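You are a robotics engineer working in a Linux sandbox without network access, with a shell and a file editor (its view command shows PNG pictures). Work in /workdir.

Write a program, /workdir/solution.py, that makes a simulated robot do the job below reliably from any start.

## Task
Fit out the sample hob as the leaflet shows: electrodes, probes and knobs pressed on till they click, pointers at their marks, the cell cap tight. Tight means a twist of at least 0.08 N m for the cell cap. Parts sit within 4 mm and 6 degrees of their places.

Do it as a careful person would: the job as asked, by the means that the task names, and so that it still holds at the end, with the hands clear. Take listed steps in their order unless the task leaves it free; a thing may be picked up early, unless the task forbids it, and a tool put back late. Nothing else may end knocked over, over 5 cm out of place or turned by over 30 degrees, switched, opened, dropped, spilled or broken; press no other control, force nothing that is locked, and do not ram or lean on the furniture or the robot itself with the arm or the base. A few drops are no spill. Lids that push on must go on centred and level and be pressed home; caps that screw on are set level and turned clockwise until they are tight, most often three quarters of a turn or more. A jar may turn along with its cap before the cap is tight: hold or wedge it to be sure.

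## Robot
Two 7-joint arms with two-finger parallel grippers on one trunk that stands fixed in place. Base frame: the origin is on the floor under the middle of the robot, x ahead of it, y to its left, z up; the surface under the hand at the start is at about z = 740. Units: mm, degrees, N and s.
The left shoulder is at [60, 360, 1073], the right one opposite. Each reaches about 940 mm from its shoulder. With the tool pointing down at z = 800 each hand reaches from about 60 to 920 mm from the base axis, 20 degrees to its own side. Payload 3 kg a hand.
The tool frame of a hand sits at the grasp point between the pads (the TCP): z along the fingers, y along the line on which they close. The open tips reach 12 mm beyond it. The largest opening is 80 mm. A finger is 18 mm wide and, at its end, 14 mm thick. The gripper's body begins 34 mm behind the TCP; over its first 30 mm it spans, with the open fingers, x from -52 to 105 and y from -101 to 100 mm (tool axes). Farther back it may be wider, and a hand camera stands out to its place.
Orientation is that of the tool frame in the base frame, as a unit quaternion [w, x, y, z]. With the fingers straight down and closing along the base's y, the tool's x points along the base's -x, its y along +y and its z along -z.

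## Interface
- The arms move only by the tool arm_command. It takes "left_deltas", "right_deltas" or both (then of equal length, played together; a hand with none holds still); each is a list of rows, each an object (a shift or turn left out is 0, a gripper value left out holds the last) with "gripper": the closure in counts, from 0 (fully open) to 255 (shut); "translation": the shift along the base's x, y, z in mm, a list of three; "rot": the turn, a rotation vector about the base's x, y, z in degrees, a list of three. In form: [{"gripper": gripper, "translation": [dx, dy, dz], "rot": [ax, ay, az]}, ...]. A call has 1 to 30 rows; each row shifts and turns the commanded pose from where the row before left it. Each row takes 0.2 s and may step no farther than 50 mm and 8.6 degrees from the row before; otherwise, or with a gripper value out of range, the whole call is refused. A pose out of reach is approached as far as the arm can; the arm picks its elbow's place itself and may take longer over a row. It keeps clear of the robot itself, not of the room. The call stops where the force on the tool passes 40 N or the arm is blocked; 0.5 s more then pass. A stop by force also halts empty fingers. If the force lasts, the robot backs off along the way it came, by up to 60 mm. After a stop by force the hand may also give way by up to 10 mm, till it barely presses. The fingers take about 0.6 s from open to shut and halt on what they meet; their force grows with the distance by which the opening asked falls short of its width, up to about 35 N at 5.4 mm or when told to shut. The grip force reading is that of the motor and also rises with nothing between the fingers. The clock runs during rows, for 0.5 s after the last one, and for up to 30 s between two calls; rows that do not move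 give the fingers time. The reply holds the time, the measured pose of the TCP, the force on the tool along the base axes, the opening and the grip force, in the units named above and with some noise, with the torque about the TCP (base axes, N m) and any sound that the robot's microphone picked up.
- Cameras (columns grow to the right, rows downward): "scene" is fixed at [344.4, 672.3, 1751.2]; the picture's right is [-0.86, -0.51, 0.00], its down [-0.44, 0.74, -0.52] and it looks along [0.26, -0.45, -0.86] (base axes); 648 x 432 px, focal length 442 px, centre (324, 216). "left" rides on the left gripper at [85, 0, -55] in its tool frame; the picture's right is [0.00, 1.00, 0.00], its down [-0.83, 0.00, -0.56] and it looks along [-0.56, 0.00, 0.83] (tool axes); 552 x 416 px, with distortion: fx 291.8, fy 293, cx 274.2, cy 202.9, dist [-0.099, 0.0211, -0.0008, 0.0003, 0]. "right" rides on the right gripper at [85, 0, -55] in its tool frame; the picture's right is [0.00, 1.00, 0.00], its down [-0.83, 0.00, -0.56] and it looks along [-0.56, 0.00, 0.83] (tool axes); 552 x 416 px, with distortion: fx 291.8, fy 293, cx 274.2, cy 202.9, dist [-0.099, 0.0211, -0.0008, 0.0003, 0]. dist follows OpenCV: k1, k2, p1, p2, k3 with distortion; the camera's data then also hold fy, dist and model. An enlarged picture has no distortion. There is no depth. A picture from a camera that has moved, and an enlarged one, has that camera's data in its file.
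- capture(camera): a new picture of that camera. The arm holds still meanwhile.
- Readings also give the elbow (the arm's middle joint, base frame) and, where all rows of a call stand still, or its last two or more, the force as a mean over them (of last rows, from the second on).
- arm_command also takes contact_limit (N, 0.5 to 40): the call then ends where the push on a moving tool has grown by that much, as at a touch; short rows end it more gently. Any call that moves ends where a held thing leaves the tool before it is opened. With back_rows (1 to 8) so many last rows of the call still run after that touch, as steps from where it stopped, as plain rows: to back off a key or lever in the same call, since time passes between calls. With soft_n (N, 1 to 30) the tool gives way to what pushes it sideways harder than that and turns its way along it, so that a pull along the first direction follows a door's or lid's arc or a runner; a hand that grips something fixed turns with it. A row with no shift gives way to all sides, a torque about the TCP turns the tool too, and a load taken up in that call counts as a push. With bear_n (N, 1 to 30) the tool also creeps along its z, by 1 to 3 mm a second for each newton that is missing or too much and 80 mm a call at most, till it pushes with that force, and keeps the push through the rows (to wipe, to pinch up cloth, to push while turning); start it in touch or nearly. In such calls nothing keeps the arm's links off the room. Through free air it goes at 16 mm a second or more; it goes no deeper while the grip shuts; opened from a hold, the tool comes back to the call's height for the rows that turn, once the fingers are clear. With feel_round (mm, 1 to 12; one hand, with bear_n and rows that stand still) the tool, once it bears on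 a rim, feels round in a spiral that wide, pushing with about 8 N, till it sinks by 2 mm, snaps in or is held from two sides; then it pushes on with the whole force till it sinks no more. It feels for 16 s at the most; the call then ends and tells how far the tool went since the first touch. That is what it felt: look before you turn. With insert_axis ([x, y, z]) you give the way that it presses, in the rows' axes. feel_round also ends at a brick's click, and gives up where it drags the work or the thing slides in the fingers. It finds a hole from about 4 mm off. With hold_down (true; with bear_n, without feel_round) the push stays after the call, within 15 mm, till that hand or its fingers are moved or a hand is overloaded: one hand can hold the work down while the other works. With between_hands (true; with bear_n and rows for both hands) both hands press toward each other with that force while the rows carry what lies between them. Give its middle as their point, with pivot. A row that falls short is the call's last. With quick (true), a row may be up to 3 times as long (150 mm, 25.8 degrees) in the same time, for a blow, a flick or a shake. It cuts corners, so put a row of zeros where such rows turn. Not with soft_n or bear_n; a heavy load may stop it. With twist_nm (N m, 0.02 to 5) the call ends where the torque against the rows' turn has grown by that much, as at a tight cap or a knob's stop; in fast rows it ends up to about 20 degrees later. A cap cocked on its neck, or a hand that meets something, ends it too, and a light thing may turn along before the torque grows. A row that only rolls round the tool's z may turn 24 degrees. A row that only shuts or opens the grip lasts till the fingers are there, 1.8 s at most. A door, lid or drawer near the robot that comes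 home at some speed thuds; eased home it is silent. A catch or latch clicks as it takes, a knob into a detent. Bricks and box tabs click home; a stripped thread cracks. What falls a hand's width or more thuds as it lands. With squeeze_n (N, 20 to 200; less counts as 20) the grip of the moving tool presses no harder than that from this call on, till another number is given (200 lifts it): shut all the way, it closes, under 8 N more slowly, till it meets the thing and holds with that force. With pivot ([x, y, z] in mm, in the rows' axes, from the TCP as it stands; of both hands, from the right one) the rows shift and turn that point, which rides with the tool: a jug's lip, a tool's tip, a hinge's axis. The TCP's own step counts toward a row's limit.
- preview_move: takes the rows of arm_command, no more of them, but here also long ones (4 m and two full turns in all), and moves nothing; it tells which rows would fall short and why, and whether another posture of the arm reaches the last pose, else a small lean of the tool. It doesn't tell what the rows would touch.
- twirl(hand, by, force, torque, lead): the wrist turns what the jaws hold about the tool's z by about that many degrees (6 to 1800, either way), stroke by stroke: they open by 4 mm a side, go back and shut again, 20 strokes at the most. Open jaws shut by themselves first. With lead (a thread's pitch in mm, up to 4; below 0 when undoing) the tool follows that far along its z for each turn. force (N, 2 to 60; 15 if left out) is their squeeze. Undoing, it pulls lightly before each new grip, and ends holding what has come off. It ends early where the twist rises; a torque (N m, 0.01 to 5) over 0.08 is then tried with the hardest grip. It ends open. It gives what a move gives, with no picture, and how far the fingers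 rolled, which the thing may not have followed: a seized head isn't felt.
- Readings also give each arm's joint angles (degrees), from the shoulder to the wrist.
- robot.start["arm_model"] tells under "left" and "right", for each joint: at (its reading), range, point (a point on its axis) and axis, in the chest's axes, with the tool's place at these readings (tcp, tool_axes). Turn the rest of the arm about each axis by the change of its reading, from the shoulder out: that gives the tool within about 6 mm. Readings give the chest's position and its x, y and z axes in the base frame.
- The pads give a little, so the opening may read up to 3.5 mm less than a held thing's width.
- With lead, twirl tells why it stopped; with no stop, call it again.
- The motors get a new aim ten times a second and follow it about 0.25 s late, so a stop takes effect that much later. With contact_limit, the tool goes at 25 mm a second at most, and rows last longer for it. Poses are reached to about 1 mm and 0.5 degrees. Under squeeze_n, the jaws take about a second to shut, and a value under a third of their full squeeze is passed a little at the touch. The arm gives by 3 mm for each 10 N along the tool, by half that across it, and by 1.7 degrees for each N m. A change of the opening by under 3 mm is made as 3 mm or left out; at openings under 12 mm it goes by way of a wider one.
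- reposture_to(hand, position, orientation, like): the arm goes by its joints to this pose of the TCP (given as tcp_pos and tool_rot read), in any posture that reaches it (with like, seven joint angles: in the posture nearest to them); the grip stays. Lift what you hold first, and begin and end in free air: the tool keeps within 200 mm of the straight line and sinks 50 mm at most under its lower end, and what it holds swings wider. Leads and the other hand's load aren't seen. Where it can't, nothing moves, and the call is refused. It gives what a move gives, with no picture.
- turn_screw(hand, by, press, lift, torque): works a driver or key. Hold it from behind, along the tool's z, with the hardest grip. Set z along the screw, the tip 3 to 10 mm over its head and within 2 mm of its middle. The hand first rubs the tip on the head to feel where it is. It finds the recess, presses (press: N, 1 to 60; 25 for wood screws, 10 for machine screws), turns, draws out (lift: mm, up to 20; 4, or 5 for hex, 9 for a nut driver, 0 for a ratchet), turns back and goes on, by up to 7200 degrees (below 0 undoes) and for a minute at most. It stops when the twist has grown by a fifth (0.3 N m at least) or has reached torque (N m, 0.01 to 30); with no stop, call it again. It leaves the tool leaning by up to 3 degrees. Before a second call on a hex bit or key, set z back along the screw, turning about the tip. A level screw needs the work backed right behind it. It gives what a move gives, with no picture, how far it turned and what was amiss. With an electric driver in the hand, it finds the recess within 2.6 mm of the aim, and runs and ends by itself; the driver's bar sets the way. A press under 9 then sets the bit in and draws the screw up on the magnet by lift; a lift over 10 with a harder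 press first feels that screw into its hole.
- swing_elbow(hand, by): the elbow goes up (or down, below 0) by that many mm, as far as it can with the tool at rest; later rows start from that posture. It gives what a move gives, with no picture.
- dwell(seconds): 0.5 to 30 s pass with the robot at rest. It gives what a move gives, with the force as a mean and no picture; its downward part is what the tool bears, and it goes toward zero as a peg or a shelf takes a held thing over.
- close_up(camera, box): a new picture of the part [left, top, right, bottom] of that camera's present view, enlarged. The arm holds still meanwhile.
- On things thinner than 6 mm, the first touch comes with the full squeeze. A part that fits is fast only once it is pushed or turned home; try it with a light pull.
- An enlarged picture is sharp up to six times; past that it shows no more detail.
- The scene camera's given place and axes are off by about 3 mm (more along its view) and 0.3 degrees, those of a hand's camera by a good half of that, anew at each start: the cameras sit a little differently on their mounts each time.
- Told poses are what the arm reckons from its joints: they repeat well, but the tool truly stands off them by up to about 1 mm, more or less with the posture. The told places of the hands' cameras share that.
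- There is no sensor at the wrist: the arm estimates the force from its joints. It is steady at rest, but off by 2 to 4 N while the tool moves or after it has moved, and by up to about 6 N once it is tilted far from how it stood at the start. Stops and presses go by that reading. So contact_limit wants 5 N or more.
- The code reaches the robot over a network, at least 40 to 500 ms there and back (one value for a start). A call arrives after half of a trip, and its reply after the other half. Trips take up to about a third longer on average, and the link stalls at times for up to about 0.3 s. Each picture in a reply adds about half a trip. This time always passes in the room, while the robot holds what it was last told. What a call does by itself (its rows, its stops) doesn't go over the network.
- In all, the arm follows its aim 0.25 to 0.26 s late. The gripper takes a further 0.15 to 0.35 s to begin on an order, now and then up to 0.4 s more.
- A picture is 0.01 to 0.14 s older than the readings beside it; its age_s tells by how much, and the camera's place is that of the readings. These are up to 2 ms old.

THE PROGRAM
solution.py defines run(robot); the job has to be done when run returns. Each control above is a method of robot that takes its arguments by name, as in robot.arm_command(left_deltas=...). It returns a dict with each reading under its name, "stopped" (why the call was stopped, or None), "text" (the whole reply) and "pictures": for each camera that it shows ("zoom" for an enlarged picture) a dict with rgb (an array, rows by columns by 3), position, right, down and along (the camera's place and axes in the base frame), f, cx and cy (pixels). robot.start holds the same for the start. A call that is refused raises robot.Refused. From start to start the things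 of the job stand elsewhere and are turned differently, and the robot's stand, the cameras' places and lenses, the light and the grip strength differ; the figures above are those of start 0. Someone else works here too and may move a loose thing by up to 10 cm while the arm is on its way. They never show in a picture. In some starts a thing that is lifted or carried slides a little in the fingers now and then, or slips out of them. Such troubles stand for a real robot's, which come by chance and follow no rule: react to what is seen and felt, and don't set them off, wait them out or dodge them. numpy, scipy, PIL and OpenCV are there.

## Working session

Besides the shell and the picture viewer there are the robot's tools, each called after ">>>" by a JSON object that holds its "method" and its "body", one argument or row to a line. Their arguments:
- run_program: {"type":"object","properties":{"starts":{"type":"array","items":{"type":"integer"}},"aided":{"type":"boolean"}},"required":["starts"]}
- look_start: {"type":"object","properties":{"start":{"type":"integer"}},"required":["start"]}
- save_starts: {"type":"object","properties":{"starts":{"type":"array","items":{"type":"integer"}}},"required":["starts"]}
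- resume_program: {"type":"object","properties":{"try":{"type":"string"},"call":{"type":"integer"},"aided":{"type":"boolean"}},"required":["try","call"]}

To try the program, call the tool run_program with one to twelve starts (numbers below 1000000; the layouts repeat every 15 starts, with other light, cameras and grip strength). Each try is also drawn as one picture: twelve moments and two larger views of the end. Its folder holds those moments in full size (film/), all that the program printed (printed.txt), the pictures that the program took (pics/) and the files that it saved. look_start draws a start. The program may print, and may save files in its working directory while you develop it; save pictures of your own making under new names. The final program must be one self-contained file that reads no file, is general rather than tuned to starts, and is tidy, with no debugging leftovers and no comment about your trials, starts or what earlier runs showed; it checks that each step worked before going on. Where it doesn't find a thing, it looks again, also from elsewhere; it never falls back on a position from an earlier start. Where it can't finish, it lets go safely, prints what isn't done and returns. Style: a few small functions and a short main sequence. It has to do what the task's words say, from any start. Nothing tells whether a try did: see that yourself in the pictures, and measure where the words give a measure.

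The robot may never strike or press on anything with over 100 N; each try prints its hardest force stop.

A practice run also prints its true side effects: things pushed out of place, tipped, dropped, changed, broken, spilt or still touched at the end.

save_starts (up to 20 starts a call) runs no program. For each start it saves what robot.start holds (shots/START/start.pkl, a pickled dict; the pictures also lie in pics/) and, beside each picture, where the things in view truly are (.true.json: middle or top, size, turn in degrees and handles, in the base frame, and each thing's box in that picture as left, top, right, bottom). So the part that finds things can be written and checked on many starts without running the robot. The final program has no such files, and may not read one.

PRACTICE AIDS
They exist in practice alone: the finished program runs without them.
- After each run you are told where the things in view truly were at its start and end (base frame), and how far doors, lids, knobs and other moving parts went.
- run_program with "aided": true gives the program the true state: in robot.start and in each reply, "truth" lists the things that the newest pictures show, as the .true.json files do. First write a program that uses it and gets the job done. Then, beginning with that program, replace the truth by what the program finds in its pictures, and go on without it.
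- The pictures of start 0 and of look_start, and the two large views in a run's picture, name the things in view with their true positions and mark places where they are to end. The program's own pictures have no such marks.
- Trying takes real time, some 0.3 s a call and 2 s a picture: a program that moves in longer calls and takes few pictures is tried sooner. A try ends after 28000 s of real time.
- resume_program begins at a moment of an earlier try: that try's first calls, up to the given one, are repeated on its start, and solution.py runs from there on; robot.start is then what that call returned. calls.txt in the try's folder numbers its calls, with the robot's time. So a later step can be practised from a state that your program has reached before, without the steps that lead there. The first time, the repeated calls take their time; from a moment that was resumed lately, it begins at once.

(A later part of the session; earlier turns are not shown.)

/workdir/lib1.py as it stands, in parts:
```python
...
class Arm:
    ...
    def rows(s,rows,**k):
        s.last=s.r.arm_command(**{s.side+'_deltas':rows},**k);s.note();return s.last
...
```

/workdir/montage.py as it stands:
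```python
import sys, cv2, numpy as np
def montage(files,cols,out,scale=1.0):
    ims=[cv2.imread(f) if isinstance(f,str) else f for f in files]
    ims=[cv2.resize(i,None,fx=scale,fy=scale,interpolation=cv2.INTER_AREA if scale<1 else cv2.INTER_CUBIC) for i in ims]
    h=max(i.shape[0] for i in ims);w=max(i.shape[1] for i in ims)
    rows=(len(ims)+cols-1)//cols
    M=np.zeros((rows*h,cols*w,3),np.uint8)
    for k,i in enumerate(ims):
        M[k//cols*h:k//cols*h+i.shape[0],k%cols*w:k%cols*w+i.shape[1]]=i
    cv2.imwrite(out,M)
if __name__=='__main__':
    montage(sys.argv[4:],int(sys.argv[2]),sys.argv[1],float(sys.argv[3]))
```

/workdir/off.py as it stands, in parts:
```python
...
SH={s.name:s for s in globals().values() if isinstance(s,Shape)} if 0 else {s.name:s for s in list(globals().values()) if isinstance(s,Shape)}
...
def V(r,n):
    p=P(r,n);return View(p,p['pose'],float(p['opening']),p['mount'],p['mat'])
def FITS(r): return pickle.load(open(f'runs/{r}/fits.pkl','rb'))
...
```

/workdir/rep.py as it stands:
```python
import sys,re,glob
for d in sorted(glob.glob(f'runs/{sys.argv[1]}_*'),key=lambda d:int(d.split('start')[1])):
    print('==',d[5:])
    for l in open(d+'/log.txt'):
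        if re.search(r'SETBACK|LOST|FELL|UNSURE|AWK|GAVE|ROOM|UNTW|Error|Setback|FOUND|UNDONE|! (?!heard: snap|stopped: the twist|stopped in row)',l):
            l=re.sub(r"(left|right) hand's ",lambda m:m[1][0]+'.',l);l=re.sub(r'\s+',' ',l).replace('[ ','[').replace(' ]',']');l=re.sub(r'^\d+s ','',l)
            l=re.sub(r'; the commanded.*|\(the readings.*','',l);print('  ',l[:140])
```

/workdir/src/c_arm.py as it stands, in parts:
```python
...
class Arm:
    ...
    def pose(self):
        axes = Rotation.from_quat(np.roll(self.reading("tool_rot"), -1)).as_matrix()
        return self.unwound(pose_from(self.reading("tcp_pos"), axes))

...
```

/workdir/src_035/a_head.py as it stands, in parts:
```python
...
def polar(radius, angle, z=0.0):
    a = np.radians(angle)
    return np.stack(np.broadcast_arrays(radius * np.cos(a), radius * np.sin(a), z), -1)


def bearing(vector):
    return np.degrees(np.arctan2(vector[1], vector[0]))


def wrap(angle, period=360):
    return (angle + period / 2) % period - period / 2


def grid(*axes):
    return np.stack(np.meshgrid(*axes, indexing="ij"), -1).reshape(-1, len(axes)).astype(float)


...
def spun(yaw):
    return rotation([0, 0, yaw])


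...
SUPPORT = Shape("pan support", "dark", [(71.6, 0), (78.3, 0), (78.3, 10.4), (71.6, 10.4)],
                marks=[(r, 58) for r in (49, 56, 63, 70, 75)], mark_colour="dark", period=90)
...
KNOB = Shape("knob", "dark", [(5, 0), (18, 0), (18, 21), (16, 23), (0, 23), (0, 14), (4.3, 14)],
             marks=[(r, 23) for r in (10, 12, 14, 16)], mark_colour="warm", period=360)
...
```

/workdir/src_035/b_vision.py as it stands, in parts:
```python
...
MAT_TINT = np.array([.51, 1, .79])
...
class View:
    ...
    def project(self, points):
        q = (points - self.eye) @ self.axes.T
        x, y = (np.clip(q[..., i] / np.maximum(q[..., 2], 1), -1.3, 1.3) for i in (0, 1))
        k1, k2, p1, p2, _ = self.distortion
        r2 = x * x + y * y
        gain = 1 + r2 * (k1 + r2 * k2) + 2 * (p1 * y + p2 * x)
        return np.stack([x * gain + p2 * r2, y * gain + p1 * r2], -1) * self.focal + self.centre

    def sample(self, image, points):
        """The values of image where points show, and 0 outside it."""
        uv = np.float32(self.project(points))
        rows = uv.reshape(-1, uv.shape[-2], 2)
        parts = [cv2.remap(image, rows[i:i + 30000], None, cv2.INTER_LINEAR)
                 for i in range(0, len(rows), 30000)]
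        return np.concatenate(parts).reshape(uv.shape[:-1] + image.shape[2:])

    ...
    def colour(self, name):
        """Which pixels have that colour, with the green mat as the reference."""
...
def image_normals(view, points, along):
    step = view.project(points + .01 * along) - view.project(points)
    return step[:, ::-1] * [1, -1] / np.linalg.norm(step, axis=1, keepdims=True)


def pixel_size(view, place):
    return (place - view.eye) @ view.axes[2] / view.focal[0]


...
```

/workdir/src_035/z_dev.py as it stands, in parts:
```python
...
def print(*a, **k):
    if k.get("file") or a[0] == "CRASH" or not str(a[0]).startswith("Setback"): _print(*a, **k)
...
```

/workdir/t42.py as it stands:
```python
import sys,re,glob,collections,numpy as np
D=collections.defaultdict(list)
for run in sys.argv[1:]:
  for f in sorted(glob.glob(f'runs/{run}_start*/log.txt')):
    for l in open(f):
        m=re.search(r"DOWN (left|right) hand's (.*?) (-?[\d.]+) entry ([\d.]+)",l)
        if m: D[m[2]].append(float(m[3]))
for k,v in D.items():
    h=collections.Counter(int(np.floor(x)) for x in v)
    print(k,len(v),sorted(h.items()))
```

>>> {"method": "run_program", "body": {
  "starts": [100,101,102,103,104,105,106,107,108,109,110,111]
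}}

```text
start 100: the program ran to its end; ended at 737 s after 396 calls; force stops 0; side effects: none; picture: runs/036_start100/film.png
truly, at the start (base frame, mm): drip pan middle [642.0, 450.0, 747.0], turned -87.0 degrees; burner crown middle [854.0, 636.0, 753.0], turned -79.0 degrees; flame ring middle [703.0, 594.0, 746.0], turned -101.0 degrees; centre cap middle [614.0, 260.0, 748.0], turned -87.0 degrees; pan support middle [835.0, 416.0, 769.0], turned -91.0 degrees; knob seal middle [613.0, 571.0, 743.0], turned -87.0 degrees; drip pan middle [678.0, -242.0, 747.0], turned -87.0 degrees; burner crown middle [884.0, -430.0, 753.0], turned -76.0 degrees; flame ring middle [690.0, -384.0, 746.0], turned -97.0 degrees; centre cap middle [561.0, -58.0, 748.0], turned -118.0 degrees; pan support middle [859.0, -239.0, 769.0], turned -80.0 degrees; knob seal middle [587.0, -418.0, 743.0], turned -96.0 degrees; igniter cell middle [588.0, 100.0, 769.0], turned -90.0 degrees; burner electrode middle [588.0, 195.0, 767.0], turned -90.0 degrees; flame probe middle [588.0, 150.0, 767.0], turned -90.0 degrees; pointer knob middle [554.0, 299.0, 751.0], turned -90.0 degrees
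truly, at the end (base frame, mm): drip pan middle [809.0, 222.0, 805.0], turned -88.0 degrees; burner crown middle [811.0, 221.0, 816.0], turned -80.0 degrees; flame ring middle [811.0, 221.0, 828.0], turned -101.0 degrees; centre cap middle [811.0, 222.0, 828.0], turned -84.0 degrees; pan support middle [810.0, 224.0, 827.0], turned -90.0 degrees; knob seal middle [685.0, 176.0, 801.0], turned -87.0 degrees; drip pan middle [811.0, -22.0, 805.0], turned -91.0 degrees; burner crown middle [810.0, -21.0, 816.0], turned -76.0 degrees; flame ring middle [810.0, -23.0, 828.0], turned -48.0 degrees; centre cap middle [810.0, -21.0, 828.0], turned -118.0 degrees; pan support middle [810.0, -23.0, 827.0], turned -90.0 degrees; knob seal middle [685.0, 24.0, 801.0], turned -96.0 degrees; igniter cell middle [686.0, 100.0, 797.0], turned -80.0 degrees; burner electrode middle [832.0, 222.0, 822.0], turned -90.0 degrees; flame probe middle [788.0, 222.0, 822.0], turned -151.0 degrees; pointer knob middle [685.0, 175.0, 817.0], turned -89.0 degrees
The hob is fitted out.

start 101: the program ran to its end; ended at 907 s after 444 calls; force stops 0; side effects: none; picture: runs/036_start101/film.png
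truly, at the start (base frame, mm): drip pan middle [643.0, 436.0, 747.0], turned -90.0 degrees; burner crown middle [822.0, 599.0, 753.0], turned -100.0 degrees; flame ring middle [685.0, 585.0, 746.0], turned -100.0 degrees; centre cap middle [582.0, 271.0, 748.0], turned -82.0 degrees; pan support middle [825.0, 428.0, 769.0], turned -96.0 degrees; knob seal middle [590.0, 590.0, 743.0], turned -110.0 degrees; drip pan middle [625.0, -249.0, 747.0], turned -83.0 degrees; burner crown middle [844.0, -395.0, 753.0], turned -91.0 degrees; flame ring middle [687.0, -404.0, 746.0], turned -93.0 degrees; centre cap middle [553.0, -61.0, 748.0], turned -84.0 degrees; pan support middle [823.0, -227.0, 769.0], turned -85.0 degrees; knob seal middle [585.0, -414.0, 743.0], turned -72.0 degrees; igniter cell middle [588.0, 100.0, 769.0], turned -90.0 degrees; burner electrode middle [588.0, 195.0, 767.0], turned -90.0 degrees; flame probe middle [588.0, 150.0, 767.0], turned -90.0 degrees; pointer knob middle [605.0, 323.0, 751.0], turned -96.0 degrees
truly, at the end (base frame, mm): drip pan middle [810.0, 222.0, 805.0], turned -93.0 degrees; burner crown middle [810.0, 222.0, 816.0], turned -101.0 degrees; flame ring middle [810.0, 222.0, 828.0], turned -99.0 degrees; centre cap middle [810.0, 221.0, 828.0], turned -82.0 degrees; pan support middle [810.0, 222.0, 827.0], turned -90.0 degrees; knob seal middle [684.0, 175.0, 801.0], turned -114.0 degrees; drip pan middle [810.0, -22.0, 805.0], turned -80.0 degrees; burner crown middle [810.0, -21.0, 816.0], turned -92.0 degrees; flame ring middle [809.0, -22.0, 828.0], turned -109.0 degrees; centre cap middle [811.0, -22.0, 828.0], turned -49.0 degrees; pan support middle [809.0, -23.0, 827.0], turned -90.0 degrees; knob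 seal middle [685.0, 25.0, 801.0], turned -67.0 degrees; igniter cell middle [684.0, 100.0, 797.0], turned -67.0 degrees; burner electrode middle [832.0, 222.0, 822.0], turned -90.0 degrees; flame probe middle [789.0, 222.0, 822.0], turned -100.0 degrees; pointer knob middle [685.0, 175.0, 817.0], turned -90.0 degrees
The hob is fitted out.

start 102: the program ran to its end; ended at 734 s after 390 calls; force stops 0; side effects: none; picture: runs/036_start102/film.png
truly, at the start (base frame, mm): drip pan middle [645.0, 430.0, 747.0], turned -90.0 degrees; burner crown middle [868.0, 605.0, 753.0], turned -95.0 degrees; flame ring middle [696.0, 619.0, 746.0], turned -109.0 degrees; centre cap middle [565.0, 259.0, 748.0], turned -75.0 degrees; pan support middle [819.0, 428.0, 769.0], turned -86.0 degrees; knob seal middle [571.0, 559.0, 743.0], turned -84.0 degrees; drip pan middle [645.0, -230.0, 747.0], turned -90.0 degrees; burner crown middle [835.0, -404.0, 753.0], turned -113.0 degrees; flame ring middle [709.0, -376.0, 746.0], turned -102.0 degrees; centre cap middle [604.0, -76.0, 748.0], turned -106.0 degrees; pan support middle [870.0, -230.0, 769.0], turned -79.0 degrees; knob seal middle [580.0, -408.0, 743.0], turned -96.0 degrees; igniter cell middle [588.0, 100.0, 769.0], turned -90.0 degrees; burner electrode middle [588.0, 195.0, 767.0], turned -90.0 degrees; flame probe middle [588.0, 150.0, 767.0], turned -90.0 degrees; pointer knob middle [583.0, 315.0, 751.0], turned -90.0 degrees
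truly, at the end (base frame, mm): drip pan middle [809.0, 222.0, 805.0], turned -94.0 degrees; burner crown middle [811.0, 222.0, 816.0], turned -94.0 degrees; flame ring middle [811.0, 222.0, 828.0], turned -62.0 degrees; centre cap middle [810.0, 221.0, 828.0], turned 105.0 degrees; pan support middle [809.0, 222.0, 827.0], turned -90.0 degrees; knob seal middle [685.0, 175.0, 801.0], turned -83.0 degrees; drip pan middle [810.0, -23.0, 805.0], turned -105.0 degrees; burner crown middle [810.0, -23.0, 816.0], turned -108.0 degrees; flame ring middle [810.0, -22.0, 828.0], turned -117.0 degrees; centre cap middle [809.0, -22.0, 828.0], turned -110.0 degrees; pan support middle [810.0, -24.0, 827.0], turned 0.0 degrees; igniter cell middle [684.0, 100.0, 797.0], turned -80.0 degrees; burner electrode middle [832.0, 222.0, 822.0], turned -90.0 degrees; flame probe middle [789.0, 222.0, 822.0], turned -73.0 degrees; pointer knob middle [685.0, 175.0, 817.0], turned -89.0 degrees; burner electrode middle [831.0, -22.0, 822.0], turned -85.0 degrees
The hob is fitted out.

start 103: the program ran to its end; ended at 738 s after 384 calls; force stops 0; side effects: none; picture: runs/036_start103/film.png
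truly, at the start (base frame, mm): drip pan middle [645.0, 430.0, 747.0], turned -90.0 degrees; burner crown middle [871.0, 607.0, 753.0], turned -93.0 degrees; flame ring middle [696.0, 577.0, 746.0], turned -86.0 degrees; centre cap middle [604.0, 261.0, 748.0], turned -91.0 degrees; pan support middle [817.0, 428.0, 769.0], turned -95.0 degrees; knob seal middle [583.0, 565.0, 743.0], turned -71.0 degrees; drip pan middle [677.0, -235.0, 747.0], turned -90.0 degrees; burner crown middle [851.0, -417.0, 753.0], turned -74.0 degrees; flame ring middle [707.0, -381.0, 746.0], turned -84.0 degrees; centre cap middle [587.0, -70.0, 748.0], turned -101.0 degrees; pan support middle [868.0, -240.0, 769.0], turned -87.0 degrees; knob seal middle [563.0, -404.0, 743.0], turned -94.0 degrees; igniter cell middle [588.0, 100.0, 769.0], turned -90.0 degrees; burner electrode middle [588.0, 195.0, 767.0], turned -90.0 degrees; flame probe middle [588.0, 150.0, 767.0], turned -90.0 degrees; pointer knob middle [612.0, 309.0, 751.0], turned -90.0 degrees
truly, at the end (base frame, mm): drip pan middle [810.0, 223.0, 805.0], turned -94.0 degrees; burner crown middle [811.0, 222.0, 816.0], turned -93.0 degrees; flame ring middle [811.0, 222.0, 828.0], turned -77.0 degrees; centre cap middle [811.0, 222.0, 828.0], turned -92.0 degrees; pan support middle [810.0, 223.0, 827.0], turned -90.0 degrees; knob seal middle [686.0, 175.0, 801.0], turned -88.0 degrees; drip pan middle [809.0, -23.0, 805.0], turned -105.0 degrees; burner crown middle [811.0, -21.0, 816.0], turned -69.0 degrees; flame ring middle [810.0, -22.0, 828.0], turned -114.0 degrees; centre cap middle [810.0, -22.0, 828.0], turned -106.0 degrees; pan support middle [810.0, -21.0, 827.0], turned -90.0 degrees; knob seal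 middle [684.0, 24.0, 801.0], turned -94.0 degrees; igniter cell middle [684.0, 100.0, 797.0], turned -80.0 degrees; burner electrode middle [832.0, 222.0, 822.0], turned -90.0 degrees; flame probe middle [789.0, 222.0, 822.0], turned -100.0 degrees; pointer knob middle [685.0, 175.0, 817.0], turned -90.0 degrees
The hob is fitted out.

start 104: the program ran to its end; ended at 728 s after 385 calls; force stops 0; side effects: none; picture: runs/036_start104/film.png
truly, at the start (base frame, mm): drip pan middle [649.0, 434.0, 747.0], turned -90.0 degrees; burner crown middle [867.0, 606.0, 753.0], turned -83.0 degrees; flame ring middle [680.0, 591.0, 746.0], turned -85.0 degrees; centre cap middle [618.0, 274.0, 748.0], turned -81.0 degrees; pan support middle [830.0, 435.0, 769.0], turned -90.0 degrees; knob seal middle [572.0, 548.0, 743.0], turned -87.0 degrees; drip pan middle [643.0, -243.0, 747.0], turned -96.0 degrees; burner crown middle [852.0, -426.0, 753.0], turned -102.0 degrees; flame ring middle [694.0, -419.0, 746.0], turned -85.0 degrees; centre cap middle [584.0, -66.0, 748.0], turned -60.0 degrees; pan support middle [820.0, -219.0, 769.0], turned -88.0 degrees; knob seal middle [584.0, -377.0, 743.0], turned -120.0 degrees; igniter cell middle [588.0, 100.0, 769.0], turned -90.0 degrees; burner electrode middle [588.0, 195.0, 767.0], turned -90.0 degrees; flame probe middle [588.0, 150.0, 767.0], turned -90.0 degrees; pointer knob middle [584.0, 323.0, 751.0], turned -91.0 degrees
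truly, at the end (base frame, mm): drip pan middle [810.0, 222.0, 805.0], turned -90.0 degrees; burner crown middle [811.0, 222.0, 816.0], turned -84.0 degrees; flame ring middle [810.0, 222.0, 828.0], turned -84.0 degrees; centre cap middle [811.0, 222.0, 828.0], turned -81.0 degrees; pan support middle [810.0, 221.0, 827.0], turned -90.0 degrees; knob seal middle [685.0, 175.0, 801.0], turned -87.0 degrees; drip pan middle [810.0, -24.0, 805.0], turned -114.0 degrees; burner crown middle [809.0, -22.0, 816.0], turned -102.0 degrees; flame ring middle [809.0, -22.0, 828.0], turned -109.0 degrees; centre cap middle [809.0, -22.0, 828.0], turned -65.0 degrees; pan support middle [811.0, -24.0, 827.0], turned -89.0 degrees; knob seal middle [684.0, 24.0, 801.0], turned -113.0 degrees; igniter cell middle [685.0, 100.0, 797.0], turned -90.0 degrees; burner electrode middle [832.0, 222.0, 822.0], turned -90.0 degrees; flame probe middle [789.0, 222.0, 822.0], turned -91.0 degrees; pointer knob middle [685.0, 175.0, 817.0], turned -89.0 degrees
The hob is fitted out.

start 105: the program ran to its end; ended at 907 s after 449 calls; force stops 0; side effects: none; picture: runs/036_start105/film.png
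truly, at the start (base frame, mm): drip pan middle [618.0, 442.0, 747.0], turned -95.0 degrees; burner crown middle [826.0, 608.0, 753.0], turned -99.0 degrees; flame ring middle [700.0, 588.0, 746.0], turned -80.0 degrees; centre cap middle [567.0, 276.0, 748.0], turned -73.0 degrees; pan support middle [821.0, 422.0, 769.0], turned -89.0 degrees; knob seal middle [577.0, 565.0, 743.0], turned -80.0 degrees; drip pan middle [619.0, -253.0, 747.0], turned -89.0 degrees; burner crown middle [820.0, -385.0, 753.0], turned -118.0 degrees; flame ring middle [687.0, -418.0, 746.0], turned -102.0 degrees; centre cap middle [583.0, -77.0, 748.0], turned -71.0 degrees; pan support middle [865.0, -225.0, 769.0], turned -86.0 degrees; knob seal middle [589.0, -390.0, 743.0], turned -106.0 degrees; igniter cell middle [588.0, 100.0, 769.0], turned -90.0 degrees; burner electrode middle [588.0, 195.0, 767.0], turned -90.0 degrees; flame probe middle [588.0, 150.0, 767.0], turned -90.0 degrees; pointer knob middle [588.0, 328.0, 751.0], turned -90.0 degrees
truly, at the end (base frame, mm): drip pan middle [810.0, 222.0, 805.0], turned -94.0 degrees; burner crown middle [810.0, 222.0, 816.0], turned -94.0 degrees; flame ring middle [810.0, 222.0, 828.0], turned -81.0 degrees; centre cap middle [811.0, 221.0, 828.0], turned -73.0 degrees; pan support middle [811.0, 222.0, 827.0], turned -90.0 degrees; knob seal middle [684.0, 174.0, 801.0], turned -74.0 degrees; drip pan middle [810.0, -22.0, 805.0], turned -104.0 degrees; burner crown middle [810.0, -23.0, 816.0], turned -113.0 degrees; flame ring middle [810.0, -23.0, 828.0], turned -121.0 degrees; centre cap middle [811.0, -22.0, 828.0], turned -73.0 degrees; pan support middle [810.0, -22.0, 827.0], turned -90.0 degrees; igniter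 cell middle [684.0, 100.0, 797.0], turned -65.0 degrees; burner electrode middle [832.0, 222.0, 822.0], turned -100.0 degrees; flame probe middle [789.0, 222.0, 822.0], turned -93.0 degrees; pointer knob middle [685.0, 175.0, 817.0], turned -89.0 degrees; burner electrode middle [832.0, -22.0, 822.0], turned -85.0 degrees
The hob is fitted out.

start 106: the program ran to its end; ended at 706 s after 375 calls; force stops 0; side effects: none; picture: runs/036_start106/film.png
truly, at the start (base frame, mm): drip pan middle [632.0, 446.0, 747.0], turned -93.0 degrees; burner crown middle [844.0, 590.0, 753.0], turned -70.0 degrees; flame ring middle [707.0, 625.0, 746.0], turned -88.0 degrees; centre cap middle [576.0, 262.0, 748.0], turned -59.0 degrees; pan support middle [830.0, 435.0, 769.0], turned -90.0 degrees; knob seal middle [610.0, 593.0, 743.0], turned -99.0 degrees; drip pan middle [679.0, -258.0, 747.0], turned -89.0 degrees; burner crown middle [846.0, -405.0, 753.0], turned -54.0 degrees; flame ring middle [688.0, -402.0, 746.0], turned -81.0 degrees; centre cap middle [568.0, -64.0, 748.0], turned -69.0 degrees; pan support middle [858.0, -228.0, 769.0], turned -100.0 degrees; knob seal middle [593.0, -411.0, 743.0], turned -96.0 degrees; igniter cell middle [588.0, 100.0, 769.0], turned -90.0 degrees; burner electrode middle [588.0, 195.0, 767.0], turned -90.0 degrees; flame probe middle [588.0, 150.0, 767.0], turned -90.0 degrees; pointer knob middle [569.0, 327.0, 751.0], turned -99.0 degrees
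truly, at the end (base frame, mm): drip pan middle [809.0, 221.0, 805.0], turned -94.0 degrees; burner crown middle [811.0, 222.0, 816.0], turned -70.0 degrees; flame ring middle [812.0, 222.0, 828.0], turned -118.0 degrees; centre cap middle [811.0, 222.0, 828.0], turned -59.0 degrees; pan support middle [810.0, 222.0, 827.0], turned -90.0 degrees; knob seal middle [685.0, 176.0, 801.0], turned -99.0 degrees; drip pan middle [810.0, -22.0, 805.0], turned -93.0 degrees; burner crown middle [811.0, -22.0, 816.0], turned -49.0 degrees; flame ring middle [810.0, -22.0, 828.0], turned -107.0 degrees; centre cap middle [811.0, -22.0, 828.0], turned -69.0 degrees; pan support middle [809.0, -22.0, 827.0], turned -90.0 degrees; knob seal middle [685.0, 25.0, 801.0], turned -97.0 degrees; igniter cell middle [686.0, 100.0, 797.0], turned -80.0 degrees; burner electrode middle [832.0, 222.0, 822.0], turned -90.0 degrees; flame probe middle [789.0, 222.0, 822.0], turned -101.0 degrees; pointer knob middle [685.0, 175.0, 817.0], turned -89.0 degrees
The hob is fitted out.

start 107: the program ran to its end; ended at 763 s after 393 calls; force stops 0; side effects: none; picture: runs/036_start107/film.png
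truly, at the start (base frame, mm): drip pan middle [641.0, 436.0, 747.0], turned -86.0 degrees; burner crown middle [865.0, 623.0, 753.0], turned -120.0 degrees; flame ring middle [702.0, 585.0, 746.0], turned -76.0 degrees; centre cap middle [597.0, 275.0, 748.0], turned -122.0 degrees; pan support middle [830.0, 422.0, 769.0], turned -88.0 degrees; knob seal middle [568.0, 552.0, 743.0], turned -82.0 degrees; drip pan middle [648.0, -247.0, 747.0], turned -81.0 degrees; burner crown middle [872.0, -410.0, 753.0], turned -103.0 degrees; flame ring middle [708.0, -410.0, 746.0], turned -92.0 degrees; centre cap middle [561.0, -73.0, 748.0], turned -69.0 degrees; pan support middle [844.0, -233.0, 769.0], turned -96.0 degrees; knob seal middle [597.0, -373.0, 743.0], turned -53.0 degrees; igniter cell middle [588.0, 100.0, 769.0], turned -90.0 degrees; burner electrode middle [588.0, 195.0, 767.0], turned -90.0 degrees; flame probe middle [588.0, 150.0, 767.0], turned -90.0 degrees; pointer knob middle [588.0, 328.0, 751.0], turned -90.0 degrees
truly, at the end (base frame, mm): drip pan middle [811.0, 222.0, 805.0], turned -84.0 degrees; burner crown middle [811.0, 221.0, 816.0], turned -120.0 degrees; flame ring middle [811.0, 220.0, 828.0], turned -77.0 degrees; centre cap middle [810.0, 222.0, 828.0], turned -122.0 degrees; pan support middle [812.0, 222.0, 827.0], turned -90.0 degrees; knob seal middle [685.0, 176.0, 801.0], turned -82.0 degrees; drip pan middle [809.0, -23.0, 805.0], turned -86.0 degrees; burner crown middle [810.0, -21.0, 816.0], turned -98.0 degrees; flame ring middle [811.0, -21.0, 828.0], turned -117.0 degrees; centre cap middle [810.0, -21.0, 828.0], turned -33.0 degrees; pan support middle [810.0, -25.0, 827.0], turned -90.0 degrees; knob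 seal middle [685.0, 25.0, 801.0], turned -54.0 degrees; igniter cell middle [685.0, 100.0, 797.0], turned -80.0 degrees; burner electrode middle [832.0, 222.0, 822.0], turned 85.0 degrees; flame probe middle [789.0, 222.0, 822.0], turned -101.0 degrees; pointer knob middle [685.0, 175.0, 817.0], turned -89.0 degrees
The hob is fitted out.

start 108: the program ran to its end; ended at 680 s after 367 calls; force stops 0; side effects: none; picture: runs/036_start108/film.png
truly, at the start (base frame, mm): drip pan middle [623.0, 443.0, 747.0], turned -100.0 degrees; burner crown middle [902.0, 621.0, 753.0], turned -60.0 degrees; flame ring middle [689.0, 623.0, 746.0], turned -82.0 degrees; centre cap middle [599.0, 277.0, 748.0], turned -100.0 degrees; pan support middle [821.0, 427.0, 769.0], turned -89.0 degrees; knob seal middle [569.0, 588.0, 743.0], turned -78.0 degrees; drip pan middle [624.0, -245.0, 747.0], turned -100.0 degrees; burner crown middle [874.0, -424.0, 753.0], turned -78.0 degrees; flame ring middle [704.0, -410.0, 746.0], turned -109.0 degrees; centre cap middle [602.0, -60.0, 748.0], turned -72.0 degrees; pan support middle [845.0, -232.0, 769.0], turned -91.0 degrees; knob seal middle [587.0, -375.0, 743.0], turned -54.0 degrees; igniter cell middle [588.0, 100.0, 769.0], turned -90.0 degrees; burner electrode middle [588.0, 195.0, 767.0], turned -90.0 degrees; flame probe middle [588.0, 150.0, 767.0], turned -90.0 degrees; pointer knob middle [595.0, 328.0, 751.0], turned -90.0 degrees
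truly, at the end (base frame, mm): drip pan middle [809.0, 222.0, 805.0], turned -98.0 degrees; burner crown middle [810.0, 222.0, 816.0], turned -63.0 degrees; flame ring middle [810.0, 222.0, 828.0], turned -83.0 degrees; centre cap middle [810.0, 221.0, 828.0], turned -100.0 degrees; pan support middle [810.0, 222.0, 827.0], turned -90.0 degrees; knob seal middle [685.0, 175.0, 801.0], turned -68.0 degrees; drip pan middle [809.0, -24.0, 805.0], turned -116.0 degrees; burner crown middle [810.0, -22.0, 816.0], turned -73.0 degrees; flame ring middle [810.0, -22.0, 828.0], turned -134.0 degrees; centre cap middle [810.0, -22.0, 828.0], turned -77.0 degrees; pan support middle [810.0, -23.0, 827.0], turned -90.0 degrees; knob seal middle [685.0, 25.0, 801.0], turned -55.0 degrees; igniter cell middle [684.0, 100.0, 797.0], turned -80.0 degrees; burner electrode middle [832.0, 222.0, 822.0], turned -90.0 degrees; flame probe middle [789.0, 222.0, 822.0], turned -101.0 degrees; pointer knob middle [685.0, 175.0, 817.0], turned -90.0 degrees
The hob is fitted out.

start 109: the program ran to its end; ended at 550 s after 311 calls; force stops 0; side effects: none; picture: runs/036_start109/film.png
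truly, at the start (base frame, mm): drip pan middle [614.0, 432.0, 747.0], turned -92.0 degrees; burner crown middle [862.0, 616.0, 753.0], turned -66.0 degrees; flame ring middle [702.0, 589.0, 746.0], turned -99.0 degrees; centre cap middle [562.0, 260.0, 748.0], turned -69.0 degrees; pan support middle [818.0, 436.0, 769.0], turned -92.0 degrees; knob seal middle [593.0, 611.0, 743.0], turned -121.0 degrees; drip pan middle [651.0, -248.0, 747.0], turned -98.0 degrees; burner crown middle [832.0, -393.0, 753.0], turned -83.0 degrees; flame ring middle [706.0, -417.0, 746.0], turned -79.0 degrees; centre cap middle [564.0, -59.0, 748.0], turned -82.0 degrees; pan support middle [846.0, -237.0, 769.0], turned -84.0 degrees; knob seal middle [586.0, -409.0, 743.0], turned -84.0 degrees; igniter cell middle [588.0, 100.0, 769.0], turned -90.0 degrees; burner electrode middle [588.0, 195.0, 767.0], turned -90.0 degrees; flame probe middle [588.0, 150.0, 767.0], turned -90.0 degrees; pointer knob middle [593.0, 316.0, 751.0], turned -99.0 degrees
truly, at the end (base frame, mm): drip pan middle [811.0, 222.0, 805.0], turned -93.0 degrees; burner crown middle [811.0, 221.0, 816.0], turned -66.0 degrees; flame ring middle [812.0, 221.0, 828.0], turned -56.0 degrees; centre cap middle [810.0, 221.0, 828.0], turned -69.0 degrees; pan support middle [818.0, 436.0, 769.0], turned -92.0 degrees; knob seal middle [593.0, 611.0, 743.0], turned -121.0 degrees; drip pan middle [810.0, -23.0, 805.0], turned -110.0 degrees; burner crown middle [809.0, -22.0, 816.0], turned -83.0 degrees; flame ring middle [809.0, -21.0, 828.0], turned -99.0 degrees; centre cap middle [810.0, -21.0, 828.0], turned -85.0 degrees; pan support middle [846.0, -237.0, 769.0], turned -84.0 degrees; knob seal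 middle [586.0, -409.0, 743.0], turned -84.0 degrees; igniter cell middle [588.0, 100.0, 769.0], turned -108.0 degrees; burner electrode middle [832.0, 222.0, 822.0], turned -90.0 degrees; flame probe middle [789.0, 222.0, 822.0], turned -90.0 degrees; pointer knob middle [593.0, 316.0, 751.0], turned -99.0 degrees
Not done: left hand's cell, left hand's cell cap, left hand's pan support, left hand's knob seal, left hand's knob, right hand's pan support, right hand's knob seal, right hand's knob.

start 110: the program ran to its end; ended at 786 s after 407 calls; force stops 0; side effects: none; picture: runs/036_start110/film.png
truly, at the start (base frame, mm): drip pan middle [634.0, 437.0, 747.0], turned -90.0 degrees; burner crown middle [827.0, 621.0, 753.0], turned -100.0 degrees; flame ring middle [688.0, 600.0, 746.0], turned -108.0 degrees; centre cap middle [555.0, 258.0, 748.0], turned -78.0 degrees; pan support middle [830.0, 435.0, 769.0], turned -90.0 degrees; knob seal middle [587.0, 560.0, 743.0], turned -107.0 degrees; drip pan middle [628.0, -234.0, 747.0], turned -88.0 degrees; burner crown middle [890.0, -400.0, 753.0], turned -82.0 degrees; flame ring middle [711.0, -429.0, 746.0], turned -95.0 degrees; centre cap middle [586.0, -66.0, 748.0], turned -91.0 degrees; pan support middle [826.0, -225.0, 769.0], turned -97.0 degrees; knob seal middle [592.0, -397.0, 743.0], turned -88.0 degrees; igniter cell middle [588.0, 100.0, 769.0], turned -90.0 degrees; burner electrode middle [588.0, 195.0, 767.0], turned -90.0 degrees; flame probe middle [588.0, 150.0, 767.0], turned -90.0 degrees; pointer knob middle [611.0, 305.0, 751.0], turned -99.0 degrees
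truly, at the end (base frame, mm): drip pan middle [809.0, 222.0, 805.0], turned -91.0 degrees; burner crown middle [811.0, 222.0, 816.0], turned -101.0 degrees; flame ring middle [811.0, 222.0, 828.0], turned -127.0 degrees; centre cap middle [810.0, 221.0, 828.0], turned -78.0 degrees; pan support middle [810.0, 222.0, 827.0], turned -90.0 degrees; knob seal middle [685.0, 175.0, 801.0], turned -113.0 degrees; drip pan middle [811.0, -23.0, 805.0], turned -107.0 degrees; burner crown middle [811.0, -23.0, 816.0], turned -82.0 degrees; flame ring middle [810.0, -23.0, 828.0], turned -113.0 degrees; centre cap middle [811.0, -22.0, 828.0], turned -85.0 degrees; pan support middle [810.0, -23.0, 827.0], turned -90.0 degrees; igniter cell middle [685.0, 100.0, 797.0], turned -90.0 degrees; burner electrode middle [832.0, 222.0, 822.0], turned -90.0 degrees; flame probe middle [789.0, 222.0, 822.0], turned -90.0 degrees; pointer knob middle [685.0, 175.0, 817.0], turned -91.0 degrees; burner electrode middle [832.0, -22.0, 822.0], turned -78.0 degrees
The hob is fitted out.

start 111: the program ran to its end; ended at 667 s after 357 calls; force stops 0; side effects: none; picture: runs/036_start111/film.png
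truly, at the start (base frame, mm): drip pan middle [635.0, 454.0, 747.0], turned -88.0 degrees; burner crown middle [833.0, 626.0, 753.0], turned -124.0 degrees; flame ring middle [713.0, 629.0, 746.0], turned -91.0 degrees; centre cap middle [612.0, 277.0, 748.0], turned -80.0 degrees; pan support middle [827.0, 432.0, 769.0], turned -92.0 degrees; knob seal middle [616.0, 587.0, 743.0], turned -64.0 degrees; drip pan middle [676.0, -243.0, 747.0], turned -99.0 degrees; burner crown middle [835.0, -402.0, 753.0], turned -83.0 degrees; flame ring middle [706.0, -406.0, 746.0], turned -77.0 degrees; centre cap middle [559.0, -76.0, 748.0], turned -85.0 degrees; pan support middle [863.0, -247.0, 769.0], turned -94.0 degrees; knob seal middle [592.0, -391.0, 743.0], turned -70.0 degrees; igniter cell middle [588.0, 100.0, 769.0], turned -90.0 degrees; burner electrode middle [588.0, 195.0, 767.0], turned -90.0 degrees; flame probe middle [588.0, 150.0, 767.0], turned -90.0 degrees; pointer knob middle [608.0, 343.0, 751.0], turned -69.0 degrees
truly, at the end (base frame, mm): drip pan middle [810.0, 222.0, 805.0], turned -94.0 degrees; burner crown middle [810.0, 222.0, 816.0], turned -124.0 degrees; flame ring middle [811.0, 222.0, 828.0], turned -136.0 degrees; centre cap middle [811.0, 222.0, 828.0], turned -80.0 degrees; pan support middle [811.0, 222.0, 827.0], turned -90.0 degrees; knob seal middle [685.0, 175.0, 801.0], turned -68.0 degrees; drip pan middle [810.0, -22.0, 805.0], turned -116.0 degrees; burner crown middle [810.0, -21.0, 816.0], turned -78.0 degrees; flame ring middle [810.0, -22.0, 828.0], turned -102.0 degrees; centre cap middle [810.0, -22.0, 828.0], turned -79.0 degrees; pan support middle [810.0, -23.0, 827.0], turned -90.0 degrees; knob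 seal middle [685.0, 24.0, 801.0], turned -68.0 degrees; igniter cell middle [686.0, 100.0, 797.0], turned -90.0 degrees; burner electrode middle [832.0, 222.0, 822.0], turned -90.0 degrees; flame probe middle [789.0, 222.0, 822.0], turned -90.0 degrees; pointer knob middle [685.0, 175.0, 817.0], turned -90.0 degrees
The hob is fitted out.
```

```bash
cd /workdir; python rep.py 036; python t42.py 036 | tail -4;  sq() { sed -E "s/(left|right) hand's //g; s/  +/ /g; s/\[ /[/g; s/ \]/]/g; s/^[0-9]+s //" | cut -c1-150; }; tail -22 runs/036_start109/log.txt | sq
```

```text
== 036_start100
   c210 p49 SETBACK r.flame ring stopped in row 2 (right hand): the held thing left the tool
   c214 p49 FELL r.flame ring [689.1 -385. 759.9] 
   c323 p76 ! fingers rolled: 893.0 
   c323 p76 ! strokes: 7 
== 036_start101
   c107 p22 SETBACK r.drip pan the fingers met something above the r.drip pan 
   c256 p62 SETBACK l.pan support stopped in row 3 (left hand): the held thing left the tool
   c257 p62 FELL l.pan support [824.6 429.4 855.2] 
   c268 p65 SETBACK l.pan support can't see how the pan support is turned 
   c302 p73 SETBACK r.pan support stopped in row 4 (right hand): the held thing left the tool
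   c306 p73 FELL r.pan support [820.1 -191.3 860.2] 
   c366 p88 ! fingers rolled: 887.0 
   c366 p88 ! strokes: 7 
== 036_start102
   c226 p53 SETBACK l.flame ring the fingers didn't close on the l.flame ring 
   c321 p76 ! fingers rolled: 887.0 
   c321 p76 ! strokes: 7 
== 036_start103
   c149 p33 ROOM l.centre cap 45.59 ["l.knob"] [np.float64(18.078745941097488)] 
   c151 p34 SETBACK l.centre cap the l.knob isn't where it was 
   c157 p34 ROOM l.centre cap 47.2 ["l.knob"] [np.float64(19.697405070074353)] 
   c315 p73 ! fingers rolled: 886.0 
   c315 p73 ! strokes: 7 
== 036_start104
   c135 p29 SETBACK l.drip pan the fingers met something above the l.drip pan 
   c316 p75 ! fingers rolled: 887.0 
   c316 p75 ! strokes: 7 
== 036_start105
   c40 p14 SETBACK l.cell cap l.cell stopped in row 4 (left hand): the held thing left the tool
   c41 p14 FELL l.cell [649.7 140.2 850.2] 
   c189 p38 SETBACK r.centre cap the fingers didn't close on the r.centre cap 
   c380 p86 ! fingers rolled: 886.0 
   c380 p86 ! strokes: 7 
== 036_start106
   c305 p71 ! fingers rolled: 887.0 
   c305 p71 ! strokes: 7 
== 036_start107
   c117 p25 SETBACK r.drip pan the fingers met something above the r.drip pan 
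   c324 p77 ! fingers rolled: 886.0 
   c324 p77 ! strokes: 7 
== 036_start108
   c298 p69 ! fingers rolled: 887.0 
   c298 p69 ! strokes: 7 
== 036_start109
   c218 p51 SETBACK l.flame ring stopped in row 2 (left hand): the held thing left the tool
   c219 p51 FELL l.flame ring [702.3 587.9 760.5] 
   c247 p59 SETBACK l.pan support can't see how the pan support is turned 
   c261 p63 SETBACK l.pan support can't see how the pan support is turned 
   c275 p67 SETBACK l.pan support can't see how the pan support is turned 
   c289 p71 SETBACK l.pan support can't see how the pan support is turned 
   c303 p75 SETBACK l.pan support can't see how the pan support is turned 
== 036_start110
   c127 p27 SETBACK r.centre cap stopped in row 1 (right hand): the held thing left the tool
   c131 p27 FELL r.centre cap [586.5 -66. 769.6] 
   c163 p36 SETBACK l.drip pan stopped in row 3 (left hand): the held thing left the tool
   c164 p36 FELL l.drip pan [629.6 436. 830.6] 
   c339 p80 ! fingers rolled: 886.0 
   c339 p80 ! strokes: 7 
== 036_start111
   c287 p65 ! fingers rolled: 886.0 
   c287 p65 ! strokes: 7 
pan support 22 [(0, 12), (1, 10)]
cell cap 15 [(-2, 1), (-1, 1), (0, 9), (3, 1), (4, 1), (5, 2)]
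knob seal 25 [(-1, 2), (0, 17), (11, 1), (13, 1), (14, 1), (18, 1), (20, 2)]
knob 22 [(1, 14), (2, 3), (6, 1), (7, 1), (10, 1), (11, 1), (12, 1)]
c219 p51 FELL flame ring [702.3 587.9 760.5]
c230 p54 EXAM flame ring [702.3 587.9 746.4] [702.9 588. 740.7] 0.15 0.9
c232 p55 LOC flame ring [-0. -0.6 0.] 0.96
c232 p55 PLAN flame ring [702.9 587.4 740.] 11.75 [741. 597.6 757.8 -75. 0. 0.] 23 left
c236 p56 HELD flame ring [-1.1 0.3 -0.7] [-0.2 -0. 0.] 0.85 open 10.8 41.8
c239 p57 HELD flame ring [0. -0.1 0.5] [-0.2 -0.1 -0.] 0.87 open 10.8 42.3
c241 p57 DOWN flame ring 2.15 entry 14.0 [-0.1 0.3 2.1 0.2 0. -0.3] [-0.2 0.2 -2.6]
c245 p58 SEAT flame ring [0.6 -0.6 -0.] 0.68 [0.4 -0.4 0.4] 0.22 0.7 0
c247 p59 LOC pan support [-0.2 -0.9 0.] 0.9
c247 p59 SETBACK pan support can't see how the pan support is turned
c259 p62 EXAM pan support [819.5 435.1 745.2] [818.1 435.4 741.3] 0.22 0.87
c261 p63 LOC pan support [0.8 -0.5 0.] 0.91
c261 p63 SETBACK pan support can't see how the pan support is turned
c273 p66 EXAM pan support [818.1 435.4 745.2] [818.5 435.7 741.6] 0.2 0.86
c275 p67 LOC pan support [0.6 -0.9 0.] 0.92
c275 p67 SETBACK pan support can't see how the pan support is turned
c287 p70 EXAM pan support [818.5 435.7 745.2] [818.2 435.6 741.8] 0.35 0.85
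c289 p71 LOC pan support [0.8 -0.7 0.] 0.91
c289 p71 SETBACK pan support can't see how the pan support is turned
c301 p74 EXAM pan support [818.2 435.6 745.2] [818.2 435.5 741.4] 0.09 0.87
c303 p75 LOC pan support [1.3 -0.5 0.] 0.89
c303 p75 SETBACK pan support can't see how the pan support is turned
```

```bash
cd /workdir; cat off.py; cat > t44.py <<'E'
from off import *
ims=[]
for run,n,pl in (('036_start109',59,[818,435.4,740]),('036_start109',62,[818,435.4,740]),('036_start101',65,[825,429,740])):
    v=V(run,n); 
    im=np.uint8(np.clip(v.rgb,0,255)); m=np.uint8(v.colour('dark')*255)
    angles=np.arange(0,90,.5);turns=angles[:,None]+np.arange(0,360,90)
    pts=np.hstack([polar(r,turns,z) for r,z in SUPPORT.marks])+pl
    sh=v.sample(v.colour('dark'),pts).mean(1);k=sh.argmax();print(run,n,sh.max(),angles[k],v.mat,v.pose.round())
    lg=np.log(v.rgb/v.mat*MAT_TINT)
    print(v.sample(np.float32(lg),pts[k][None])[0].round(2)[:8])
    im=im.copy()
    for p in v.project(pts[k]): cv2.circle(im,tuple(np.int32(p)),2,(255,0,0),-1)
    ims.append(np.vstack([im,np.dstack([m]*3)]))
cv2.imwrite('m.png',cv2.resize(np.hstack(ims),None,fx=.8,fy=.8)[...,::-1])
E
python t44.py
```

```text
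import pickle,numpy as np,cv2,json,glob,time,sys
exec(''.join(open(f).read() for f in sorted(glob.glob('src/[a-f]_*.py'))))
from montage import montage
np.set_printoptions(precision=1,suppress=True,linewidth=200)
SH={s.name:s for s in globals().values() if isinstance(s,Shape)} if 0 else {s.name:s for s in list(globals().values()) if isinstance(s,Shape)}
def note(*a): print(*[round(float(x),2) if isinstance(x,(float,np.floating)) else x for x in a])
def P(r,n): return pickle.load(open(f'runs/{r}/v{n}.pkl','rb'))
def V(r,n):
    p=P(r,n);return View(p,p['pose'],float(p['opening']),p['mount'],p['mat'])
def FITS(r): return pickle.load(open(f'runs/{r}/fits.pkl','rb'))
def draw(v,items,scale=1.5,label=''):
    im=cv2.resize((255*(np.clip(v.rgb[...,::-1],0,255)/255)**.85).astype(np.uint8),None,fx=scale,fy=scale,interpolation=cv2.INTER_CUBIC if scale>=1 else cv2.INTER_AREA)
    for it in items:
        shape,place=it[:2];ax=it[2] if len(it)>2 else np.eye(3)
        pts,_=visible_rims(v,shape,place,ax)
        for u in (v.project(place+pts@ax.T)+.5)*scale-.5: cv2.circle(im,(int(round(u[0])),int(round(u[1]))),1 if scale>.75 else 0,(255,0,255),-1)
    cv2.putText(im,str(label),(4,16),0,.5,(0,255,255),2)
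    return im
class FakeArm:
    side='x'
    def __init__(s,v): s.v=v;s.pose=v.pose;s.opening=v.opening
    def look(s,*a): return s.v
    def reading(s,n): return 0
TN={'flame probe':'flame probe','electrode':'burner electrode','centre cap':'centre cap','drip pan':'drip pan','crown':'burner crown','flame ring':'flame ring','pan support':'pan support','cell':'igniter cell','cell cap':'cell cap','knob seal':'knob seal','knob':'pointer knob'}
def HT(s): return 58 if s is SUPPORT else s.height
def truth_near(p,shape,at):
    T=[t for t in p['truth'] or [] if t['name']==TN[shape.name]]
    if not T: return None
    t=min(T,key=lambda t:np.linalg.norm(np.array(t['centre'])-at))
    return t if np.linalg.norm(np.array(t['centre'])-at)<45 else None
def held_cases(runs):
    import re
    for r in runs:
        F=FITS(r);first=False
        for l in open(f'runs/{r}/log.txt'):
            if ' PLAN ' in l: first=True
            m=re.match(r'\d+s c\d+ p(\d+) HELD (.*?) \((\w+) hand\) \[(.*?)\] \[(.*?)\]',l)
            if m and first:
                first=False;n=int(m[1]);f=[f for f in F if n in f['views']][-1];p=P(r,n);T=axes_of(p['pose'])
                d=np.array(m[4].split(),float);w=np.array(m[5].split(),float)
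                place=f['place']-T@d;axes=rotation(T@w).T@f['axes'];sh=SH[m[2]]
                yield r,n,sh,m[3],p,place,axes,d,w,f['q']
036_start109 59 0.5578125 41.0 [ 64.4 117.3  91.4] [783. 475. 871. -47.  -0.   0.]
[[-0.5 -0.4 -0.4]
 [-0.4 -0.4 -0.4]
 [-0.8 -0.7 -0.7]
 [-0.2 -0.1 -0.2]
 [-0.5 -0.4 -0.4]
 [-0.6 -0.6 -0.6]
 [-0.8 -0.7 -0.7]
 [ 0.   0.1  0.1]]
036_start109 62 0.6 39.5 [54.1 99.2 77.1] [767. 500. 923. -84.  15.   2.]
[[-1.4 -1.4 -1.4]
 [-0.8 -0.7 -0.8]
 [-1.1 -1.  -1. ]
 [-0.5 -0.1 -0.3]
 [-0.6 -0.6 -0.6]
 [-1.  -0.9 -0.9]
 [-1.  -1.  -1. ]
 [-0.6 -0.1 -0.2]]
036_start101 65 0.4 22.5 [ 54.7 110.2  87.8] [774. 495. 922. -85.  15.   1.]
[[-0.6  0.1 -0.2]
 [-0.7 -0.1 -0.3]
 [-0.9 -0.2 -0.5]
 [-1.5 -1.2 -1.3]
 [-0.6  0.1 -0.2]
 [-0.7 -0.1 -0.3]
 [-1.1 -0.4 -0.6]
 [-1.5 -1.3 -1.5]]
```

View /workdir/m.png

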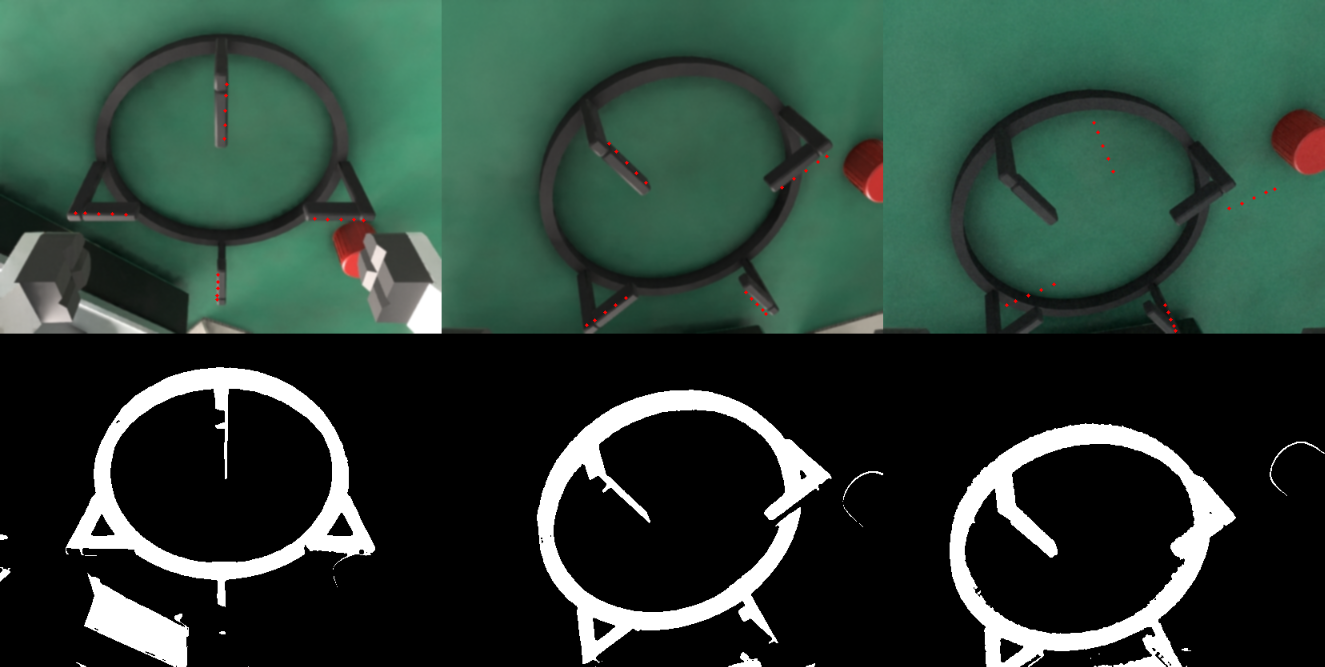

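```bash
cd /workdir; cat > t45.py <<'E'
from off import *
import re,os
from multiprocessing import Pool
def share(v,shape,place,marks,img):
    angles=np.arange(0,shape.period,.5);turns=angles[:,None]+np.arange(0,360,shape.period)
    pts=np.hstack([polar(r,turns,z) for r,z in marks])+place
    s=v.sample(img,pts).mean(1);w=np.maximum(s-.7*s.max(),0)
    a=bearing(w@polar(1,angles*360/shape.period))*shape.period/360
    far=abs(wrap(angles-a,shape.period))>(12 if shape is SUPPORT else 30)
    return s.max(),a,s[far].max()
def edge(v,place):
    angles=np.arange(0,90,.5);out=[]
    E=cv2.GaussianBlur(v.edges,(0,0),1/pixel_size(v,place))
    loc=np.vstack([grid(np.arange(48,76,3),[-3,3],[58]),grid([75],[-3,3],np.arange(16,50,4))]);al=np.where(loc[:,2:]>57,[1,0,0],[0,0,1])
    for a in angles:
        R=[spun(a+t) for t in range(0,360,90)]
        P_=np.vstack([loc@r.T for r in R])+place;A=np.vstack([al@r.T for r in R])
        nx,ny=image_normals(v,P_,A).T;s=v.sample(E,P_[None])[0]
        out.append((s[:,0]*(nx*nx-ny*ny)+s[:,1]*2*nx*ny).mean())
    s=np.array(out);w=np.maximum(s-.7*s.max(),0);a=bearing(w@polar(1,angles*4))/4
    return s.max(),a,s[abs(wrap(angles-a,90))>12].max()
def one(d):
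    r=d[5:];rows=[]
    for f in FITS(r):
        if f['shape'] in('pan support','knob') and len(f['freedom'])==5 and f['freedom'][2]==0 and f['q']>.5:
            v=V(r,f['views'][0]);sh=SH[f['shape']]
            if sh is KNOB: rows.append((r,f['views'][0],'knob',f['place'][2]>780,*share(v,sh,f['place'],sh.marks,v.colour('warm'))));continue
            D=v.colour('dark')
            rows.append((r,f['views'][0],'sup',f['place'][2]>780,*share(v,sh,f['place'],sh.marks,D),
               *share(v,sh,f['place'],[(r_,55) for r_ in (49,56,63,70)]+[(75,z) for z in (22,32,42,52)],D),*edge(v,f['place'])))
    return rows
with Pool(2) as p: R=sum(p.map(one,[d for n in('030','031','035','036') for d in sorted(glob.glob(f'runs/{n}_start*'))]),[])
pickle.dump(R,open('t45.pkl','wb'))
np.set_printoptions(precision=2)
for k in('knob','sup'):
  for seat in(False,True):
    A=np.array([r[4:] for r in R if r[2]==k and r[3]==seat]);print(k,seat,len(A))
    for j in range(0,A.shape[1],3):
        print('  max',np.percentile(A[:,j],[0,2,10,50]),'2nd/max',np.percentile(A[:,j+2]/A[:,j],[50,90,98,100]),'dev',np.percentile(abs(wrap(A[:,j+1]-(45 if k=='sup' else 0) if seat else A[:,j+1]-A[:,-2],90)),[50,90,98,100]))
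E
python t45.py
```

```text
knob False 194
  max [0.75 0.75 1.   1.  ] 2nd/max [0. 0. 0. 0.] dev [0. 0. 0. 0.]
knob True 90
  max [0.75 0.75 1.   1.  ] 2nd/max [0.   0.   0.29 0.33] dev [0.86 5.19 7.94 9.05]
sup False 198
  max [0.3  0.33 0.73 0.75] 2nd/max [0.3  0.47 0.92 1.  ] dev [ 0.18  0.59 22.97 25.79]
  max [0.69 0.71 0.75 0.88] 2nd/max [0.31 0.44 0.48 0.5 ] dev [0.11 0.42 1.   1.04]
  max [0.26 0.41 0.43 0.49] 2nd/max [0.04 0.18 0.22 0.32] dev [0. 0. 0. 0.]
sup True 88
  max [0.5  0.5  0.69 0.75] 2nd/max [0.21 0.36 0.54 0.65] dev [0.33 0.84 1.33 2.19]
  max [0.63 0.73 0.75 0.97] 2nd/max [0.25 0.3  0.32 0.37] dev [0.35 0.85 1.16 1.64]
  max [0.32 0.33 0.37 0.45] 2nd/max [-0.09  0.03  0.15  0.18] dev [0.35 1.05 1.81 2.02]
```

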